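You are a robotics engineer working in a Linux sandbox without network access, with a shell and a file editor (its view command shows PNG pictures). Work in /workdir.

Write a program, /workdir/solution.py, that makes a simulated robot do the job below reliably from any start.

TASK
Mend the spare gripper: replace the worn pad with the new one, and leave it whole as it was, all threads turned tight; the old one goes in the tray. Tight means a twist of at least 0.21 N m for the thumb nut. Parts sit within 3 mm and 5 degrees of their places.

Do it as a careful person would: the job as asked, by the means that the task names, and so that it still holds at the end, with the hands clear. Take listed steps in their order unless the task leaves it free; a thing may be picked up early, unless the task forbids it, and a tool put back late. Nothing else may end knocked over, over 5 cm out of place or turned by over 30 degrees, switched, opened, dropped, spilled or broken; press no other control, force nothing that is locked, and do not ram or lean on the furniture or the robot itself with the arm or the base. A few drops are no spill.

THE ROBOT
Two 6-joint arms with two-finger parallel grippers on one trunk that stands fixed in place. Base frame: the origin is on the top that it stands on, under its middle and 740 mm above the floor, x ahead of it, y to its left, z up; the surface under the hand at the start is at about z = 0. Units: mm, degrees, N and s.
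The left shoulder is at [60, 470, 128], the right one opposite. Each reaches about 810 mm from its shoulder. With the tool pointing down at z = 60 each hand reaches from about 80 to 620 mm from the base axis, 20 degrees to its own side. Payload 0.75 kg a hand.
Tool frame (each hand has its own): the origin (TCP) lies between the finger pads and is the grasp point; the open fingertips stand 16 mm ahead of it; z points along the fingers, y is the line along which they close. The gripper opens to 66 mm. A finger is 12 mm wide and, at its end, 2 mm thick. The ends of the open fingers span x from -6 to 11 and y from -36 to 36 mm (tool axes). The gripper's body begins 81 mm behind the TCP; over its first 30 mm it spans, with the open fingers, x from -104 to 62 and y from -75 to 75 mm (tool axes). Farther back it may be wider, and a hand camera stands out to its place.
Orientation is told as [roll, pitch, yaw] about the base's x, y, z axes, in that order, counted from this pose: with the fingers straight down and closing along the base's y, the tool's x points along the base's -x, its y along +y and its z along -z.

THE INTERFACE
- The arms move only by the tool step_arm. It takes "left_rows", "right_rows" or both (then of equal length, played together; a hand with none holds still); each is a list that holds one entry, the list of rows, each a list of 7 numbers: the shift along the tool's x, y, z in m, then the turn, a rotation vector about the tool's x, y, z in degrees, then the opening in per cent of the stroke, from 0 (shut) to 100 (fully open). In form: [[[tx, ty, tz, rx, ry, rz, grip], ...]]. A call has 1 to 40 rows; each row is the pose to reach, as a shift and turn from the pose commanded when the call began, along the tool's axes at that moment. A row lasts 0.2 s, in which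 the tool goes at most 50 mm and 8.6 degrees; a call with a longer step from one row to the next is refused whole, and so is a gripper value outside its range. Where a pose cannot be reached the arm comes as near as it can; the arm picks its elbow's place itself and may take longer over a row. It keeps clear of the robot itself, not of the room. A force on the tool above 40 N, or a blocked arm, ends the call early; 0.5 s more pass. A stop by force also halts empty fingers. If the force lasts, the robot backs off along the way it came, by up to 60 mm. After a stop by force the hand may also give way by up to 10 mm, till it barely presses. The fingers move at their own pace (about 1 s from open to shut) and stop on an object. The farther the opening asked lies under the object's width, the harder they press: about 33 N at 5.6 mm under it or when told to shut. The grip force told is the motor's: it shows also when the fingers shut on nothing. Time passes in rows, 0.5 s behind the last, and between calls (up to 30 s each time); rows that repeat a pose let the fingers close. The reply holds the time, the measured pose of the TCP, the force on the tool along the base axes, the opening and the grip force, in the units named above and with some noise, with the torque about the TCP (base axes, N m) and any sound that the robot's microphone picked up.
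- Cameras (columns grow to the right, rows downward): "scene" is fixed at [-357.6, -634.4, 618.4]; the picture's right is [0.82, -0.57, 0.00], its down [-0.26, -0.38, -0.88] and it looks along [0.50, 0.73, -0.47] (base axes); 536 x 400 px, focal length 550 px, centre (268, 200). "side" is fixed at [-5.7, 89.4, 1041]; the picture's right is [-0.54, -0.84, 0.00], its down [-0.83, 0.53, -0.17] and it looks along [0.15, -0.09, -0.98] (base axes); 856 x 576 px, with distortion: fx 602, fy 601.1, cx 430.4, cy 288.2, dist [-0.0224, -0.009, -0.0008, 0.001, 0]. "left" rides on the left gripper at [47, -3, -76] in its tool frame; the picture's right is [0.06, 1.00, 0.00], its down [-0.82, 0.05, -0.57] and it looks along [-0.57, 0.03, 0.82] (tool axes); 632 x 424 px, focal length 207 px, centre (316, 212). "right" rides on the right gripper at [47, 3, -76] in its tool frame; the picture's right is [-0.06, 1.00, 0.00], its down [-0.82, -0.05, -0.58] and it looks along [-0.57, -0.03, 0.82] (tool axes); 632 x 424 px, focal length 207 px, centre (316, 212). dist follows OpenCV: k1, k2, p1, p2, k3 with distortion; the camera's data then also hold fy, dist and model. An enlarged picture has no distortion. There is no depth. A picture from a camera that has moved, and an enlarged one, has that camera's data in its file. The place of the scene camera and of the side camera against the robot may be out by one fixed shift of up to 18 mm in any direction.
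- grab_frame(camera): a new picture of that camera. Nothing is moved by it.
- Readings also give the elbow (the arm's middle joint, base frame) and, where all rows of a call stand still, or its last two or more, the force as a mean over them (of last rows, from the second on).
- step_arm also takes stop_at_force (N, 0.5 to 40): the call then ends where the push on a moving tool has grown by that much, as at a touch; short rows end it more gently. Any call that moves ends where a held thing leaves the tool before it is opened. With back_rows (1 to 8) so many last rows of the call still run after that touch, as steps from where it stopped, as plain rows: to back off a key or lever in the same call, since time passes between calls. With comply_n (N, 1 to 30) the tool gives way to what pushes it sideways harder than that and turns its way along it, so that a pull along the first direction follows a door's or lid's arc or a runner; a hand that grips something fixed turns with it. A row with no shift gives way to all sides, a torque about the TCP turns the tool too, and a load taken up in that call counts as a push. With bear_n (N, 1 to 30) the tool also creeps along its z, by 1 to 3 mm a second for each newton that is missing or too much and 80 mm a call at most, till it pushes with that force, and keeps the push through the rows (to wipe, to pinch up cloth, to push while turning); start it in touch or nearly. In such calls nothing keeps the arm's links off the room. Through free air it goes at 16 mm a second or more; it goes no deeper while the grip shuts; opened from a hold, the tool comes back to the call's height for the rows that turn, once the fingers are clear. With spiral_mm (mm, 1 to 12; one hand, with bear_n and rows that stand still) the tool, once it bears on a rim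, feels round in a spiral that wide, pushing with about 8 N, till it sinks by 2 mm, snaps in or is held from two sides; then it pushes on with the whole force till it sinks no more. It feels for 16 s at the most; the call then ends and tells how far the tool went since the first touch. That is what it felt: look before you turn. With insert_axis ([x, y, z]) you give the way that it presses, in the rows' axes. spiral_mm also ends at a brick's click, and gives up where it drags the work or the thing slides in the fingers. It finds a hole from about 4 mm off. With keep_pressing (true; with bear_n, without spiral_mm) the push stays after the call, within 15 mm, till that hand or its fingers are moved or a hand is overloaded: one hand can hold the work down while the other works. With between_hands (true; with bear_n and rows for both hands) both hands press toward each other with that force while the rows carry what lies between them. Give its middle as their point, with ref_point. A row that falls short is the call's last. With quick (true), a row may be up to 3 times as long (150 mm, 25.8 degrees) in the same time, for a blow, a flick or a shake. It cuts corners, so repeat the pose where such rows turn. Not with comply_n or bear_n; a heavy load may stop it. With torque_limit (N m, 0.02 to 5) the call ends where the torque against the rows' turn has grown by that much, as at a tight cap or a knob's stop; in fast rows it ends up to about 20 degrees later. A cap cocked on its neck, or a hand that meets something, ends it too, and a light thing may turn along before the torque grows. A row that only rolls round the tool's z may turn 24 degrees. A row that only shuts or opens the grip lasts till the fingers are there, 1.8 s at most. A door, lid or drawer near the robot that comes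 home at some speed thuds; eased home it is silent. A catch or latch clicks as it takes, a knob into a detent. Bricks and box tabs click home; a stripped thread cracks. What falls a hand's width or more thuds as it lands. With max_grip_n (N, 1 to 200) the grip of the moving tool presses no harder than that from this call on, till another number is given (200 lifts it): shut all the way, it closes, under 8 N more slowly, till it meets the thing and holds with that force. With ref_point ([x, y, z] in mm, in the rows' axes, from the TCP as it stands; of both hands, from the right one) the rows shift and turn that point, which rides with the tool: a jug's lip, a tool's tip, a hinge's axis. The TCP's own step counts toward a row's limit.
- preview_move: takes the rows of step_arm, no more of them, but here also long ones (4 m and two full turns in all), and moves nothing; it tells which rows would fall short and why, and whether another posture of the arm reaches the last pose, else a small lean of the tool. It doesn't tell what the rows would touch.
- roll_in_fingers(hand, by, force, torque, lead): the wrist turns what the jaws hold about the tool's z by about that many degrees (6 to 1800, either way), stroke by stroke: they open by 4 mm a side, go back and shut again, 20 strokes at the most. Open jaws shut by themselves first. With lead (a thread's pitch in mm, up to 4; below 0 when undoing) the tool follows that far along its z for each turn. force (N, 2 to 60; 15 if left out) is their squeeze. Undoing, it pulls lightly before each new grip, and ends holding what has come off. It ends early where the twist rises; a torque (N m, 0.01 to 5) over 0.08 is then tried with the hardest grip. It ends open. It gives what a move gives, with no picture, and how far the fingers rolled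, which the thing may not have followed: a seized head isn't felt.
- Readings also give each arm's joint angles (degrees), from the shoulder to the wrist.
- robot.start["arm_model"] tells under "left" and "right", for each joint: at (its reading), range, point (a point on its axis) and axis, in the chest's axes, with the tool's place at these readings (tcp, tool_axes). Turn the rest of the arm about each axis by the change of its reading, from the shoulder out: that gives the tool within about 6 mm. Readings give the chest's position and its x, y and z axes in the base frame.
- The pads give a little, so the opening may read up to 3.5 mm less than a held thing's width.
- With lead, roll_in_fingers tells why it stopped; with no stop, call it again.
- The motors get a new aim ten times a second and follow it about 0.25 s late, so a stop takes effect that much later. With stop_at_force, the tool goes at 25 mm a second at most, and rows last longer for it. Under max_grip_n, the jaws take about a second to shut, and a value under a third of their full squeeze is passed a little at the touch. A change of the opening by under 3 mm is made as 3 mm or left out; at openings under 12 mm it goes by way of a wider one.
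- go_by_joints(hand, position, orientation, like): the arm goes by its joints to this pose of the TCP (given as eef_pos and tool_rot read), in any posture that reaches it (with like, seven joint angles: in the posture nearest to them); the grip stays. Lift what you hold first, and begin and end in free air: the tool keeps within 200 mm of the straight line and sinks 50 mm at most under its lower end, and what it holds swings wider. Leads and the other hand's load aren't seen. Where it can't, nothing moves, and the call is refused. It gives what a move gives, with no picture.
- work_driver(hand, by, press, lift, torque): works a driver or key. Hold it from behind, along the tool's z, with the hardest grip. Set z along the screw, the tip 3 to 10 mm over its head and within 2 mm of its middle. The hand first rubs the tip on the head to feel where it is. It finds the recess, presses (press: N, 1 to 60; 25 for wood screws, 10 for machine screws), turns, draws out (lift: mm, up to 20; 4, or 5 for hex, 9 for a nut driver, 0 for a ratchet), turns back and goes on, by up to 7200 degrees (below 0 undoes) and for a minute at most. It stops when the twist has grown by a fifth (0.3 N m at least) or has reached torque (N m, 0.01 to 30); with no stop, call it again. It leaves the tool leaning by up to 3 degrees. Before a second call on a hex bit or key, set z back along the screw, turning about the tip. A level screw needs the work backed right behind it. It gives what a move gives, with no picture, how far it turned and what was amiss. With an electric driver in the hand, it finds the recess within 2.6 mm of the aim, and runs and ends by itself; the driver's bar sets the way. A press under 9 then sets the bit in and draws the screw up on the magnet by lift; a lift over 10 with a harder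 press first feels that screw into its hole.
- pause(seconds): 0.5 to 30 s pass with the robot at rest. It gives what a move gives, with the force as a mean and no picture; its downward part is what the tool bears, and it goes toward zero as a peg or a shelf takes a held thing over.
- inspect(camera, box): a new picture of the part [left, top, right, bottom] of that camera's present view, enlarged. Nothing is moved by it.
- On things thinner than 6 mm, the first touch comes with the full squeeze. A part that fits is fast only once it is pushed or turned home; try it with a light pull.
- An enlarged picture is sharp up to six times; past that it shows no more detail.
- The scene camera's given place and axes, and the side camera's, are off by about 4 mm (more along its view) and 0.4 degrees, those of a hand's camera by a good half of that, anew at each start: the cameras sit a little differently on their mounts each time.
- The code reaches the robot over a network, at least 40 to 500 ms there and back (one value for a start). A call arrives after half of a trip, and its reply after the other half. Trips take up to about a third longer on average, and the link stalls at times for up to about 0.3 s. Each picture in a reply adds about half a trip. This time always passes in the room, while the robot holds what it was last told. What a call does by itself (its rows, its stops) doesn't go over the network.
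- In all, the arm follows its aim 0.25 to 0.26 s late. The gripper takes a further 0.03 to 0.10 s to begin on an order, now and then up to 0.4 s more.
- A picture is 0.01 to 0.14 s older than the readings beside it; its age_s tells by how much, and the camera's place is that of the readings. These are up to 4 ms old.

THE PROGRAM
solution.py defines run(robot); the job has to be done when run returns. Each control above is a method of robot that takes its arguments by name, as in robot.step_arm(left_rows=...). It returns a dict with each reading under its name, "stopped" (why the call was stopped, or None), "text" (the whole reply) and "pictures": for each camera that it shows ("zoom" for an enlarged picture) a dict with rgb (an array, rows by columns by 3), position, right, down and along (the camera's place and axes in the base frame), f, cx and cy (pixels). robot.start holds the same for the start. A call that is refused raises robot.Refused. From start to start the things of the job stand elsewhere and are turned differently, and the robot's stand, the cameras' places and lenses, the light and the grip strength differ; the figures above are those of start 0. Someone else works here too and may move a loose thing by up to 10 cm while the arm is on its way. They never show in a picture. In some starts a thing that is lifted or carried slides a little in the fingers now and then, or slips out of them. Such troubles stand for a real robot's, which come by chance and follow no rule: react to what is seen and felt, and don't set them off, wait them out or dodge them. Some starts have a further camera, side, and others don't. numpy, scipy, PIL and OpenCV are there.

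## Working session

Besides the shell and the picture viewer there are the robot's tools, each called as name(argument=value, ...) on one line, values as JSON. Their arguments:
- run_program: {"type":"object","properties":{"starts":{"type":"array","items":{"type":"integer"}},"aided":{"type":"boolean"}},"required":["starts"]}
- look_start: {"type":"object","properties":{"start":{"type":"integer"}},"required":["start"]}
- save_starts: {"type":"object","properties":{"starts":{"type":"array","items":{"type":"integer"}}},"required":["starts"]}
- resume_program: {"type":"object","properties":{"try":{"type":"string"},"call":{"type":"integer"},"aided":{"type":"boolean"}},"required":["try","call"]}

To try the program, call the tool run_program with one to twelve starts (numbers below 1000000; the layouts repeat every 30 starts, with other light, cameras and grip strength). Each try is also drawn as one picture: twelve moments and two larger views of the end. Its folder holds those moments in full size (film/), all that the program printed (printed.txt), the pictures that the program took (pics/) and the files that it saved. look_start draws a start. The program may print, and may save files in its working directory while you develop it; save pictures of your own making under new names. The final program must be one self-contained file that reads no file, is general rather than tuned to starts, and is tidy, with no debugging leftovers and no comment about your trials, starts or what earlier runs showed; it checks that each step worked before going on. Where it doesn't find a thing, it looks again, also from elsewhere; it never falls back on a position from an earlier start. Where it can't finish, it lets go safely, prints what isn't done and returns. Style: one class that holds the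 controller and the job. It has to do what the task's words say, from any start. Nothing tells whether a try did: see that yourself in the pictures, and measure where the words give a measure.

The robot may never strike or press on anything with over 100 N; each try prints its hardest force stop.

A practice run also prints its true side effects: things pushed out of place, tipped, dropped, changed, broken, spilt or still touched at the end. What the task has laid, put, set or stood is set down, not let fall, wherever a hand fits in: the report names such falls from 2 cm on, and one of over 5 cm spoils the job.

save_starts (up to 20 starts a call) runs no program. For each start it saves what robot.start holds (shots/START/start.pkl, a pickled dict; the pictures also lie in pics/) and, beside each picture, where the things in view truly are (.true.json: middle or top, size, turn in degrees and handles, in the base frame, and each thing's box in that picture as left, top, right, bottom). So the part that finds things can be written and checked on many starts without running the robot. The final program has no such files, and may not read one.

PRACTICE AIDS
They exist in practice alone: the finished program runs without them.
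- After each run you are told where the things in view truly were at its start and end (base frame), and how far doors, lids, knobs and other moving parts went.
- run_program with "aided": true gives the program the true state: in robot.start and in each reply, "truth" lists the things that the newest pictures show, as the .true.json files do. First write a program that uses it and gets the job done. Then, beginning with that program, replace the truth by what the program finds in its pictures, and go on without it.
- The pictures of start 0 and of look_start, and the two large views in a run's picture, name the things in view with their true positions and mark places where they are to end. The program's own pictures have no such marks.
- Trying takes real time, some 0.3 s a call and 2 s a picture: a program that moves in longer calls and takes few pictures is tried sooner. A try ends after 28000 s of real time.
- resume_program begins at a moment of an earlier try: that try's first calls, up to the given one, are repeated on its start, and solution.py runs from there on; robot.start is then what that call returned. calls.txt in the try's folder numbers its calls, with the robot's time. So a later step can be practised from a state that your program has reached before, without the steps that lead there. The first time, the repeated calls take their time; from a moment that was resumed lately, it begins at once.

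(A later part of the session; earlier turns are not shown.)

```bash
cd /workdir && ls && wc -l src/* && cat build.sh && cat src/a_geom.py
```

```text
__pycache__
build.sh
dev
gam.py
mont.py
pics
res.sh
runs
shots
solution.py
src
start0
summ.py
  280 src/a_geom.py
  247 src/b_vis.py
  235 src/c_arm.py
  258 src/d_see.py
  273 src/e_plan.py
  482 src/f_job.py
    4 src/z_run.py
 1779 total
#!/bin/bash
# usage: build.sh dev/test.py
cd /workdir
cat src/a_geom.py src/b_vis.py src/[c-y]_*.py > dev/lib.py
if [ -n "$1" ]; then cat dev/lib.py dev/wrap.py "$@" > solution.py; else cat dev/lib.py src/z_run.py > solution.py; fi
python -m py_compile solution.py && wc -l solution.py
"""Mend the spare gripper: swap its worn pad for the new one.

Lengths are in mm and angles in degrees; a pose is a 4 x 4 matrix in the base frame.
The arms' readings are off by millimetres and degrees, so every part is located by fitting
its known shape to a hand camera's picture, and the hand moves relative to what it has seen.
"""
import itertools
from contextlib import contextmanager, suppress

import cv2
import numpy as np
from scipy.ndimage import gaussian_filter1d, map_coordinates
from scipy.optimize import least_squares
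from scipy.spatial import ConvexHull
from scipy.spatial.transform import Rotation


# ---------------------------------------------------------------- poses

def pose(position=(0, 0, 0), turn=(0, 0, 0)):
    """The pose at a position, turned by a rotation vector or matrix."""
    T = np.eye(4)
    T[:3, :3] = turn if np.ndim(turn) == 2 else cv2.Rodrigues(np.radians(np.asarray(turn, float)))[0]
    T[:3, 3] = position
    return T


def level(position, yaw=0.0):
    return pose(position, (0, 0, yaw))


def inv(T):
    return pose(-T[:3, :3].T @ T[:3, 3], T[:3, :3].T)


def apply(T, points):
    return np.asarray(points, float) @ T[:3, :3].T + T[:3, 3]


def rotvec(R):
    return Rotation.from_matrix(R[:3, :3]).as_rotvec(degrees=True)


def gap(A, B):
    """The shift and turn that lead from pose B to pose A."""
    return np.r_[A[:3, 3] - B[:3, 3], rotvec(A[:3, :3] @ B[:3, :3].T)]


def twist(v, centre):
    """The small motion v (shift, turn) about a centre."""
    return pose(centre + v[:3], v[3:]) @ pose(-centre)


def yaw_of(T):
    return np.degrees(np.arctan2(-T[0, 1], T[1, 1]))


def tilt_of(T):
    return np.degrees(np.arccos(np.clip(T[2, 2], -1, 1)))


def raised(T, height):
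    return pose((0, 0, height)) @ T


def at_height(T, z):
    return raised(T, z - T[2, 3])


def eased(count):
    """Steps from 0 to 1 that begin and end gently."""
    t = np.linspace(0, 1, count + 1)
    return t * t * (3 - 2 * t)


DOWN = pose(turn=(0, 180, 0))


def downward(position, yaw):
    """The tool pose with the fingers straight down."""
    return level(position, yaw) @ DOWN


# ---------------------------------------------------------------- shapes

PAINTS = {"blue": (19, 45, 80), "brass": (100, 72, 25), "orange": (165, 80, 20), "brown": (72, 54, 40),
          "red": (130, 30, 27), "table": (118, 103, 84), "steel": (120, 112, 106), "dark": (46, 42, 40),
          "black": (28, 25, 23), "finger": (30, 26, 22), "unknown": (0, 0, 0)}
PAINT = {name: i for i, name in enumerate(PAINTS)}
NO_POINTS = np.zeros((0, 3))


def hull(points, paint, edges=(), radius=0.0):
    """A convex solid. Its outline is looked for along edges, (start, end) pairs that are rounded by a radius."""
    points = np.asarray(points, float)
    samples, ways, radii = [NO_POINTS], [NO_POINTS], []
    for (a, b), r in zip(np.asarray(edges, float), np.broadcast_to(radius, len(edges))):
        length = np.linalg.norm(b - a)
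        n = int(np.clip(length / 1.3, 1, 50))
        samples.append(a + np.outer((np.arange(n) + 0.5) / n, b - a))
        ways.append(np.tile((b - a) / length, (n, 1)))
        radii += [r] * n
    return {"planes": np.unique(ConvexHull(points).equations.round(6), axis=0), "paint": PAINT[paint],
            "corners": points, "samples": np.vstack(samples), "ways": np.vstack(ways), "radii": np.array(radii)}


def box(xs, ys, zs, paint, radius=0.0, traced=True):
    """A box whose edges are rounded by a radius."""
    core = np.sort([xs, ys, zs], axis=1) + np.array([radius, -radius])
    corners = np.array([(x, y, z) for x in core[0] for y in core[1] for z in core[2]])
    edges = [(corners[i], corners[i | bit]) for i in range(8) for bit in (1, 2, 4) if not i & bit]
    if radius:
        outward = np.sign(corners - corners.mean(axis=0))[:, None] * np.vstack([np.eye(3), (1 - np.eye(3)) / 2 ** 0.5])
        corners = (corners[:, None] + radius * outward).reshape(-1, 3)
    return hull(corners, paint, edges if traced else (), radius)


def circle(count):
    angles = np.linspace(0, 2 * np.pi, count, endpoint=False)
    return np.c_[np.cos(angles), np.sin(angles), 0 * angles]


def cylinder(x, y, radius, zs, paint, traced=True):
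    rims = [radius * circle(48 if radius > 6 else 16) + (x, y, z) for z in zs]
    edges = [(rim[i - 1], rim[i]) for rim in rims for i in range(len(rim))]
    sides = [[(x + hair, y + hair, z) for z in zs] for hair in (-0.01, 0.01)]
    return hull(np.vstack(rims), paint, *([edges + sides, [0] * len(edges) + [radius] * 2] if traced else []))


def moved(solids, T):
    back = inv(T)
    return [dict(s, planes=s["planes"] @ back, corners=apply(T, s["corners"]), samples=apply(T, s["samples"]),
                 ways=s["ways"] @ T[:3, :3].T) for s in solids]


def points_on(solids):
    return np.vstack([points for s in solids for points in (s["corners"], s["samples"][::4])])


def above(solids, z):
    """The corners of what stands of upright solids above a height."""
    return [dict(corners=np.maximum(s["corners"], (-np.inf, -np.inf, z))) for s in solids
            if s["corners"][:, 2].max() > z]


def pad_shape(paint):
    """A pad with its T-shaped tenon towards -y."""
    return [box((-20, 20), (-10, 10), (0, 52), paint, 2.0), box((-7, 7), (-16, -10), (0, 24), paint),
            box((-13, 13), (-23, -16), (0, 24.5), paint, 0.5)]


# A part's origin is on its underside. "seat" is its place in the spare gripper's frame, whose origin is on the table
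# under the stud of the worn jaw, with y towards the other jaw. "entry" above the seat, its "nose" meets the jaw.
# It is gripped at "grip" with the tool at one of "yaws" and the fingertips "bite" beyond that (tool axes).
# "rests" are the turns in which it can lie on the table; "area" bounds its silhouette (mm^2).
# Turned by "twin" about its middle it has the same outline, and only its "holes" (y, radius) tell the two apart.
PAD = {"size": (40, 20, 52), "middle": (0, -2, 25), "area": (450, 3800),
       "seat": (0, 50, 62), "entry": 26, "nose": (0, -19, 0), "grip": (0, 0, 37), "bite": (0, 0, 5),
       "yaws": (90, -90, 0, 180),
       "rests": [(0, 0, 0), (-90, 0, 0), (90, 0, 0), (115, 0, 0), (0, 90, 0), (0, -90, 0), (180, 0, 0)]}
PARTS = {
    "worn pad": dict(PAD, shape=pad_shape("brown"), colour="brown"),
    "new pad": dict(PAD, shape=pad_shape("orange"), colour="orange"),
    "keeper": {"shape": [box((-18, 18), (-26, 38), (0, 10), "blue")], "colour": "blue",
               "size": (36, 64, 10), "middle": (0, 6, 5), "area": (400, 3500),
               "seat": (0, 0, 88), "entry": 20, "nose": (0, 0, 0), "grip": (0, 6, 5), "bite": (0, 0, 1.5),
               "yaws": (90, -90), "rests": [(0, 0, 0)], "holes": [(0, 4.5), (-17, 3.5)], "twin": (0, 0, 180)},
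    "nut": {"shape": [cylinder(0, 0, 14.7, (6.6, 17.5), "brass"), cylinder(0, 0, 8.8, (0, 6.6), "brass")],
            "colour": "brass", "size": (30, 30, 17.5), "middle": (0, 0, 12), "area": (300, 1300),
            "seat": (0, 0, 98), "entry": 10, "nose": (0, 0, 0), "grip": (0, 0, 12), "bite": (2.8, 0, 4),
            "yaws": range(-180, 180, 30), "rests": [(0, 0, 0), (43, 0, 0), (90, 0, 0), (180, 0, 0)],
            "holes": [(0, 4.8)], "twin": (180, 0, 0)},
    "tray": {"shape": [box((-65, 65), (-55, 55), (0, 30), "red", 5.0)], "colour": "red",
             "middle": (0, 0, 15), "area": (4000, 24000), "rests": [(0, 0, 0)]},
}
TRAY_WALLS = [box((-65, 65), (-55, 55), (0, 4), "red"),
              *(box(xs, ys, (0, 30), "red") for side in (-1, 1) for xs, ys in (
                  ((-65, 65), (side * 51, side * 55)), ((side * 61, side * 65), (-55, 55))))]
SPAN = 196
OTHER_JAW = level((0, SPAN, 0), 180)
JAW = [box((-20, 20), (-26, 26.3), (56, 88), "steel", 0.5),
       box((-17.5, 17.5), (26, 60), (56, 62), "steel", traced=False),
       *(box((side * inner, side * 20), ys, (62, 88), "steel") for side in (-1, 1)
         for inner, ys in ((13.3, (26.3, 35)), (7.3, (35, 40)))),
       cylinder(0, 0, 3.9, (88, 108), "steel", False), cylinder(0, -17, 3, (88, 95), "steel", False)]
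BODY = [box((-50, 50), (-52, SPAN + 52), (0, 9), "black"), box((-35.5, 35.5), (-30, SPAN + 30), (9, 56), "dark", 3.0),
        box((22, 33.5), (-28, SPAN + 28), (56, 58), "steel"), box((-22, -33.5), (-28, SPAN + 28), (56, 58), "steel")]
TABLE = [box((-1500, 1500), (-1500, 1500), (-20, 0), "table", traced=False)]
LOW_THINGS = box((-1500, 1500), (-1500, 1500), (-20, 45), "unknown", traced=False)
ROBOT = ([cylinder(0, 0, 52, (0, 65), "steel", False), cylinder(0, 0, 38, (0, 130), "unknown", False),
          cylinder(-5, 0, 28, (0, 400), "unknown", False)]
         + [cylinder(60, y, r, (0, z), "unknown", False) for y in (-470, 470) for r, z in ((112, 30), (80, 170))])
LEAFLET = [hull([(x, y, z) for y in (-212, 212) for x, z in ((0, 0), (134, 266), (195, 0))], "unknown")]

PITCH, THREAD = 1.25, 8.0         # the nut's rise for a turn, and in all
JAW_MIDDLE = np.array([0, 30, 90.0])
GROUND_SHAPE = (70, 121)
GROUND = np.array([(x, y, 0.0) for x in range(-40, 660, 10) for y in range(-600, 610, 10)])

STROKE = 66.0
TIP = np.array([3.1, 0, 16])      # the middle of the fingertips' edge in the tool frame


def seated(names):
    return [s for name in names for s in moved(PARTS[name]["shape"], pose(PARTS[name]["seat"]))]


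def rig_shape(names):
    """The spare gripper with the named parts on its worn jaw."""
    return BODY + JAW + seated(names) + moved(JAW + seated(("nut", "keeper", "new pad")), OTHER_JAW)


def resting(name, turn, spot=(0, 0, 0), yaw=0.0):
    """The pose of a part that lies on a spot in one of its rests."""
    part, T = PARTS[name], level((0, 0, 0), yaw) @ pose(turn=turn)
    lowest = min(apply(T, s["corners"])[:, 2].min() for s in part["shape"])
    return pose(np.subtract(spot, (*apply(T, part["middle"])[:2], lowest))) @ T


def tumbled(name, place):
    """Poses of a part with its middle at a place, turned every way that looks different."""
    tilts = np.arange(0, 91 if name == "keeper" else 181, 22.5)
    spins = [1 if name == "nut" else max(round(16 * np.sin(np.radians(tilt))), 1) for tilt in tilts]
    return [level(place, yaw) @ pose(turn=(0, tilt, 0)) @ level((0, 0, 0), 360 * k / count)
            @ pose(np.negative(PARTS[name]["middle"]))
            for tilt, count in zip(tilts, spins) for k in range(count)
            for yaw in np.arange(0, 1 if name == "nut" and tilt % 180 == 0 else 360, 22.5)]


def middle_of(name, T):
    return apply(T, PARTS[name]["middle"])


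def grasp(name, yaw=90, tilt=0):
    """A tool pose for gripping a part, in the part's frame."""
    return level(PARTS[name]["grip"], yaw) @ pose(turn=(0, 180 + tilt, 0)) @ pose(PARTS[name]["bite"] - TIP)


def finger_gap(name, hold):
    """How wide a part is between the fingers in a grasp."""
    return PARTS[name]["size"][np.abs(hold[:3, 1]).argmax()]


def finger_shape(opening):
    """What the fingers hide from their camera, in the tool frame."""
    blade = [(10, -0.5, 17), (-3, -0.5, 17), (10, 2.8, 17), (-3, 2.8, 17), (21, 3.5, -25), (21, 22, -25),
             (-33, 7, -54), (-33, 35, -54), (20, 7, -54), (20, 35, -54)]
    knuckle = [(x, y, z) for x in (-27, 30) for y in (7.5, 34) for z in (-47, -70)]
    return [hull((np.array(points) + (0, opening / 2, 0)) * (1, side, 1), "finger")
            for side in (-1, 1) for points in (blade, knuckle)]


def fingertip_shape(opening):
    """The exact ends of the fingers, in the tool frame."""
    corners = np.array([(8.3, 0, 16), (-1.75, 0, 16.1), (8.3, 1.62, 16), (-1.75, 1.62, 16.1),
                        (11.3, 9.2, 0), (-7.2, 1.5, 0), (11.3, 1.5, 0), (-7.2, 9.2, 0)]) + (0, opening / 2, 0)
    return [hull(tip, "finger", tip[[[0, 1], [2, 4], [1, 5]]]) for tip in (corners, corners * (1, -1, 1))]


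def hand_points(opening):
    """Points on the side of the gripper that faces the work, in the tool frame."""
    def grid(xs, ys, z):
        return [(x, y, z) for x in np.linspace(*xs, 9) for y in np.linspace(*ys, 7)]
    finger = [(x, side * (opening / 2 + y), z) for side in (-1, 1) for z, xs, ys in (
        (16, (-2, 8.5), (0, 2)), (8, (-5, 10), (1, 6)), (0, (-8, 12), (2, 9)), (-16, (-15, 17), (4, 16)),
        (-32, (-22, 21), (6, 23)), (-50, (-30, 28), (8, 32))) for x in xs for y in ys]
    return np.array(finger + grid((-45, 40), (-76, 76), -78) + grid((-105, -45), (-36, 36), -80)
                    + grid((40, 68), (-24, 24), -66), float)


def clears_table(goal, opening):
    """Whether the hand points down at a pose, and keeps off the table."""
    points = hand_points(opening)
    return goal[2, 2] < -0.6 and (apply(goal, points)[:, 2] > np.where(points[:, 2] < -20, 12, 1.5)).all()


def clearance(points, solids):
    """A lower bound of the distance between points and solids; below zero where they overlap."""
    return min((points @ s["planes"][:, :3].T + s["planes"][:, 3]).max(axis=1).min() for s in solids)
```

```bash
cd /workdir && cat src/b_vis.py
```

```text
# ---------------------------------------------------------------- pictures
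# A view is a picture with its camera's f, cx, cy and pose, and with "mask": what stands in front of the lens.

SHADE = np.eye(3, dtype=np.float32) - 0.2     # weighs a change of hue above one of brightness
PAINT_TONES = np.log(np.array(list(PAINTS.values())) + 10.0) @ SHADE


def camera_pose(picture):
    axes = np.column_stack([picture["right"], picture["down"], picture["along"]])
    return pose(picture["position"], Rotation.from_matrix(axes).as_matrix())


def project(view, points):
    seen = apply(inv(view["pose"]), points)
    return seen[..., :2] / np.maximum(seen[..., 2:], 1.0) * view["f"] + (view["cx"], view["cy"])


def rays(view, pixels):
    """The lines of sight through pixels, scaled to a depth of 1."""
    flat = (np.asarray(pixels, float) - (view["cx"], view["cy"])) / view["f"]
    return np.concatenate([flat, np.ones_like(flat[..., :1])], axis=-1) @ view["pose"][:3, :3].T


def at_level(view, pixel, z):
    """Where the line of sight through a pixel comes down to the height z."""
    eye, way = view["pose"][:3, 3], rays(view, pixel)
    return eye + way * (z - eye[2]) / min(way[2], -1e-3)


def cast(view, pixels, solids):
    """Depth, paint and index of the first solid behind each pixel."""
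    eye, ways = view["pose"][:3, 3], rays(view, pixels)
    depth, paint, index = np.full(len(ways), np.inf), np.full(len(ways), PAINT["unknown"]), np.full(len(ways), -1)
    for i, solid in enumerate(solids):
        normals = solid["planes"][:, :3]
        slope = ways @ normals.T
        reach = -(normals @ eye + solid["planes"][:, 3]) / np.where(slope == 0, 1e-12, slope)
        near = np.where(slope < 0, reach, -np.inf).max(axis=1)
        hit = (near < np.where(slope >= 0, reach, np.inf).min(axis=1)) & (near > 0) & (near < depth)
        depth[hit], paint[hit], index[hit] = near[hit], solid["paint"], i
    return depth, paint, index


def colour_mask(view, colour):
    tone = np.log(cv2.GaussianBlur(view["rgb"].astype(np.float32), (0, 0), 0.8) + 10)
    warm, yellow, bright = tone[..., 0] - tone[..., 1], tone[..., 1] - tone[..., 2], tone.mean(axis=2)
    beige = (abs(warm - 0.11) < 0.12) & (yellow > 0.11) & (yellow < 0.32) & (bright > 4.15)
    if beige.mean() > 0.08:     # the table tells the camera's colour cast and exposure
        warm, yellow, bright = (a - np.median(a[beige]) + b for a, b in ((warm, 0.11), (yellow, 0.19), (bright, 4.75)))
    glare = (bright > 5.05) & (yellow > 0.25) & (yellow > warm + 0.24)
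    return {"blue": (warm < -0.22) & (yellow < -0.17),
            "brass": (warm < 0.44) & (yellow > 1.7 * warm) & ((warm > 0.08) & (yellow > 0.42) | glare),
            "orange": (warm > 0.45) & (yellow > 0.5),
            "red": (warm > 0.5) & (yellow < 0.36),
            "brown": (warm > 0.19) & (warm < 0.5) & (yellow > 0.14) & (yellow < 0.42) & (bright < 4.45),
            "table": (abs(warm - 0.11) < 0.08) & (yellow > 0.12) & (yellow < 0.31) & (bright > 3.9),
            "white": (abs(warm - 0.04) < 0.1) & (abs(yellow + 0.01) < 0.1) & (bright > 4.45)}[colour]


def centroid(mask):
    moments = cv2.moments(mask.astype(np.uint8))
    return np.array([moments["m10"], moments["m01"]]) / moments["m00"] + 0.5


def patches(view, mask, ground, z, least, most):
    """The patches of a mask that measure least to most mm^2 if they are z above the ground, as (place, mask)."""
    for cleaning in (cv2.MORPH_CLOSE, cv2.MORPH_OPEN):
        mask = cv2.morphologyEx(mask.astype(np.uint8), cleaning, np.ones((3, 3), np.uint8))
    count, labels, stats, middles = cv2.connectedComponentsWithStats(mask)
    found = []
    for i in np.flatnonzero(stats[1:, cv2.CC_STAT_AREA] > 25) + 1:
        pixel = middles[i] + 0.5
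        depth = min(cast(view, pixel[None], ground)[0][0], 3000)
        place = at_level(view, pixel, max(view["pose"][2, 3] + depth * rays(view, pixel)[2], 0) + z)
        seen = apply(inv(view["pose"]), place)
        area = stats[i, cv2.CC_STAT_AREA] * seen[2] ** 3 / np.linalg.norm(seen) / view["f"] ** 2
        if least < area < most and (np.abs(place[:2]) < (700, 560)).all():
            found.append((place, labels == i))
    return sorted(found, key=lambda patch: -patch[1].sum())


def crossing(views, pixels):
    """The point nearest to the lines of sight through a pixel of each view."""
    ways = [rays(view, pixel) for view, pixel in zip(views, pixels)]
    across = [np.eye(3) - np.outer(way, way) / (way @ way) for way in ways]
    return np.linalg.solve(sum(across), sum(A @ view["pose"][:3, 3] for A, view in zip(across, views)))


def on_ground(view, mask, points):
    """Which points fall on a mask of the picture, clear of the fingers."""
    pixels = np.floor(project(view, points)).astype(int)
    inside = (pixels >= 0).all(axis=1) & (pixels < mask.shape[::-1]).all(axis=1)
    pixels[~inside] = 0
    mask = mask & ~silhouette(view, view["mask"])
    return inside & (apply(inv(view["pose"]), points)[:, 2] > 1) & mask[pixels[:, 1], pixels[:, 0]]


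def outline(view, solids, others):
    """The visible outline points of solids: place, normal in the picture, and the step in tone across them."""
    eye, points, ways, owner = view["pose"][:3, 3], [], [], []
    for i, solid in enumerate(solids):
        P, D = solid["samples"], solid["ways"]
        out = np.cross(D, P - eye)
        out *= np.sign(((P - solid["corners"].mean(axis=0)) * out).sum(axis=1, keepdims=True))
        points.append(P + solid["radii"][:, None] * out / (np.linalg.norm(out, axis=1, keepdims=True) + 1e-9))
        ways.append(D)
        owner.append(np.full(len(P), i))
    points, ways, owner = np.vstack(points), np.vstack(ways), np.concatenate(owner)
    depth, pixels = apply(inv(view["pose"]), points)[:, 2], project(view, points)
    along = project(view, points + ways) - pixels
    length = np.linalg.norm(along, axis=1)
    keep = ((depth > 20) & (length * depth / view["f"] > 0.25) & (pixels > 4).all(axis=1)
            & (pixels < np.subtract(view["rgb"].shape[1::-1], 5)).all(axis=1))
    points, owner, depth, pixels = points[keep], owner[keep], depth[keep], pixels[keep]
    normals = along[keep][:, ::-1] * (-1, 1) / length[keep, None]
    aside = normals * (0.7 * view["f"] / depth)[:, None]
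    (d0, paint0, own0), (d1, paint1, own1) = (cast(view, pixels + s * aside, solids + others + view["mask"])
                                              for s in (-1, 1))
    keep = (((own0 == owner) ^ (own1 == owner)) & (paint0 != paint1) & (np.maximum(paint0, paint1) < PAINT["unknown"])
            & (np.where(own0 == owner, d1, d0) > depth - 2.5))
    return points[keep], normals[keep], (PAINT_TONES[paint1] - PAINT_TONES[paint0])[keep]


def find_edges(view, pixels, normals, steps, reach):
    """How far along its normal each expected step in tone shows in the picture, and how clearly (0 to 1)."""
    offsets = np.arange(-reach - 3, reach + 3.1, 0.5)
    line = pixels[:, None] + normals[:, None] * offsets[:, None] - 0.5
    rgb = view["rgb"].astype(np.float32) + 10
    profile = np.mean([cv2.remap(rgb, (line + w * normals[:, None, ::-1] * (1, -1)).astype(np.float32), None,
                                 cv2.INTER_LINEAR, borderMode=cv2.BORDER_REPLICATE) for w in (-1.2, 0, 1.2)], axis=0)
    weights = (steps / (steps ** 2).sum(axis=1, keepdims=True)) @ SHADE
    rise = 2 * gaussian_filter1d((np.log(profile) * weights[:, None]).sum(axis=2), 2.0, axis=1, order=1)
    score = np.minimum(rise, 0.25) * np.exp(-0.5 * (offsets / (0.9 * reach)) ** 2) + 0.01 * rise
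    rows, best = np.arange(len(pixels)), score[:, 6:-6].argmax(axis=1) + 6
    # The logarithm pulls an edge to its dark side, so the place is taken from the plain values.
    weights = weights / profile[rows, best]
    slope = gaussian_filter1d((profile * weights[:, None]).sum(axis=2), 2.0, axis=1, order=1)
    strength = rise[rows, best]
    for _ in range(5):
        best = best + np.sign(slope[rows, best + 1] - slope[rows, best - 1]).astype(int) * (
            np.maximum(slope[rows, best + 1], slope[rows, best - 1]) > slope[rows, best])
    a, b, c = (slope[rows, best + k] for k in (-1, 0, 1))
    clear = (strength > 0.03) & (b >= a) & (b >= c)
    fine = 0.25 * (a - c) / np.where(clear, a - 2 * b + c - 1e-9, -np.inf)
    return offsets[best] + fine, clear * np.minimum(strength / 0.12, 1)


def fit(views, solids, guess, others, spread, centre, reach, slack=0.0):
    """Fit a shape's pose to its outline in views; returns the pose and the share of the outline that was found.

    The guess is trusted to within spread (shifts and turns about centre, in the shape's axes), the cameras' places
    to within slack, and edges are first looked for reach mm to either side.
    """
    def placed(w, index):
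        return pose(w[6:].reshape(-1, 3)[index] if slack else (0, 0, 0)) @ guess @ twist(w[:6], centre)

    def misses(w):
        return np.concatenate([(project(views[index], apply(placed(w, index), points)) * normals).sum(axis=1) - found
                               for index, points, normals, found, *_ in seen])

    centre, spread = np.asarray(centre, float), np.r_[spread, [slack] * 3 * len(views) if slack else []]
    v, share = np.zeros(len(spread)), 0.0
    for shrink in (1, 0.7, 0.45, 0.28, 0.16, 0.1, 0):
        seen = []
        for index, view in enumerate(views):
            T = placed(v, index)
            points, normals, steps = outline(view, moved(solids, T), others)
            if len(points):
                scale = view["f"] / apply(inv(view["pose"]) @ T, centre)[2]
                pixels, wide = project(view, points), float(np.clip(np.round(reach * shrink * scale), 3, 80))
                offsets, clear = find_edges(view, pixels, normals, steps, wide)
                seen.append((index, apply(inv(T), points), normals, (pixels * normals).sum(axis=1) + offsets, clear,
                             np.full(len(points), wide), np.full(len(points), max(1.5, 0.5 * scale))))
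        if sum(len(s[1]) for s in seen) < 20:
            return guess, 0.0
        clear, wide, close = (np.concatenate([s[k] for s in seen]) for k in (4, 5, 6))
        for k in range(5):
            miss = misses(v)
            J = np.stack([(misses(v + 1e-3 * e) - miss) / 1e-3 for e in np.eye(len(v))], axis=1)
            soft = np.maximum(wide / 2.5 * 0.75 ** k, 0.6 * close)
            weight = clear / (1 + (miss / soft) ** 2) ** 2 / (3 * soft) ** 2
            v = v - np.linalg.solve(J.T @ (J * weight[:, None]) + np.diag(spread ** -2.0),
                                    J.T @ (weight * miss) + v / spread ** 2)
        share = float(np.mean((clear > 0) & (np.abs(misses(v)) < close)))
    return guess @ twist(v[:6], centre), share


def silhouette(view, solids):
    mask = np.zeros(view["rgb"].shape[:2], np.uint8)
    for solid in solids:
        if apply(inv(view["pose"]), solid["corners"])[:, 2].max() < 1:
            continue
        pixels = np.clip(project(view, solid["corners"]) - 0.5, -40000, 40000)
        cv2.fillConvexPoly(mask, cv2.convexHull(np.round(pixels * 8).astype(np.int32)), 1, shift=3)
    return mask > 0


def overlap(a, b):
    return (a & b).sum() / max((a | b).sum(), 1)


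def match_patch(view, name, patch, turns, others):
    """Shift each pose level until the part's silhouette lies on a patch; returns (overlap, pose) for each."""
    free = ~silhouette(view, view["mask"] + above(others, middle_of(name, turns[0])[2])) | patch
    left, top, width, height = cv2.boundingRect(patch.astype(np.uint8))
    rim = max(width, height) // 2 + 5
    window = np.s_[max(top - rim, 0):top + height + rim, max(left - rim, 0):left + width + rim]
    view = dict(view, rgb=view["rgb"][window], cx=view["cx"] - window[1].start, cy=view["cy"] - window[0].start)
    free, patch, matches = free[window], patch[window], []
    for T in turns:
        place = middle_of(name, T)
        goal = at_level(view, centroid(patch), place[2])
        for _ in range(3):
            T = pose(goal - place) @ T
            shown = silhouette(view, [dict(corners=apply(T, s["corners"])) for s in PARTS[name]["shape"]]) & free
            place = at_level(view, centroid(shown), place[2]) if shown.any() else goal
        matches.append((overlap(shown, patch), T))
    return matches


def holes_shown(view, name, T):
    """How clearly the picture shows the rims of a part's holes where a pose puts them (0 to 1)."""
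    part = PARTS[name]
    eye = apply(inv(T), view["pose"][:3, 3]) - part["middle"]
    if abs(eye[2]) < 0.6 * np.linalg.norm(eye):
        return 0.0
    rims = np.hstack([np.multiply.outer(radius + np.linspace(-0.7, 0.7, 9), circle(24))
                      + (0, y, part["size"][2] * (eye[2] > 0)) for y, radius in part["holes"]])
    pixels = project(view, apply(T, rims)).T[::-1] - 0.5
    tone = map_coordinates(cv2.GaussianBlur(np.log(view["rgb"].mean(axis=2) + 10), (0, 0), 1.2), pixels, order=1)
    free = map_coordinates(~silhouette(view, view["mask"]), pixels, order=0).all(axis=1)
    return np.mean(free * np.minimum(np.ptp(tone, axis=1) / 0.45, 1))


def right_way(views, name, T):
    """A part's pose, or its twin if the holes say so."""
    if "twin" not in PARTS[name]:
        return T
    twin = T @ twist(np.r_[0, 0, 0, PARTS[name]["twin"]], np.array(PARTS[name]["middle"]))
    own, other = (np.mean([holes_shown(view, name, at) for view in views]) for at in (T, twin))
    return twin if other > own + 0.15 else T


def ranked(scored):
    """Tuples that begin with a score, best first."""
    return sorted(scored, key=lambda entry: -entry[0])
```

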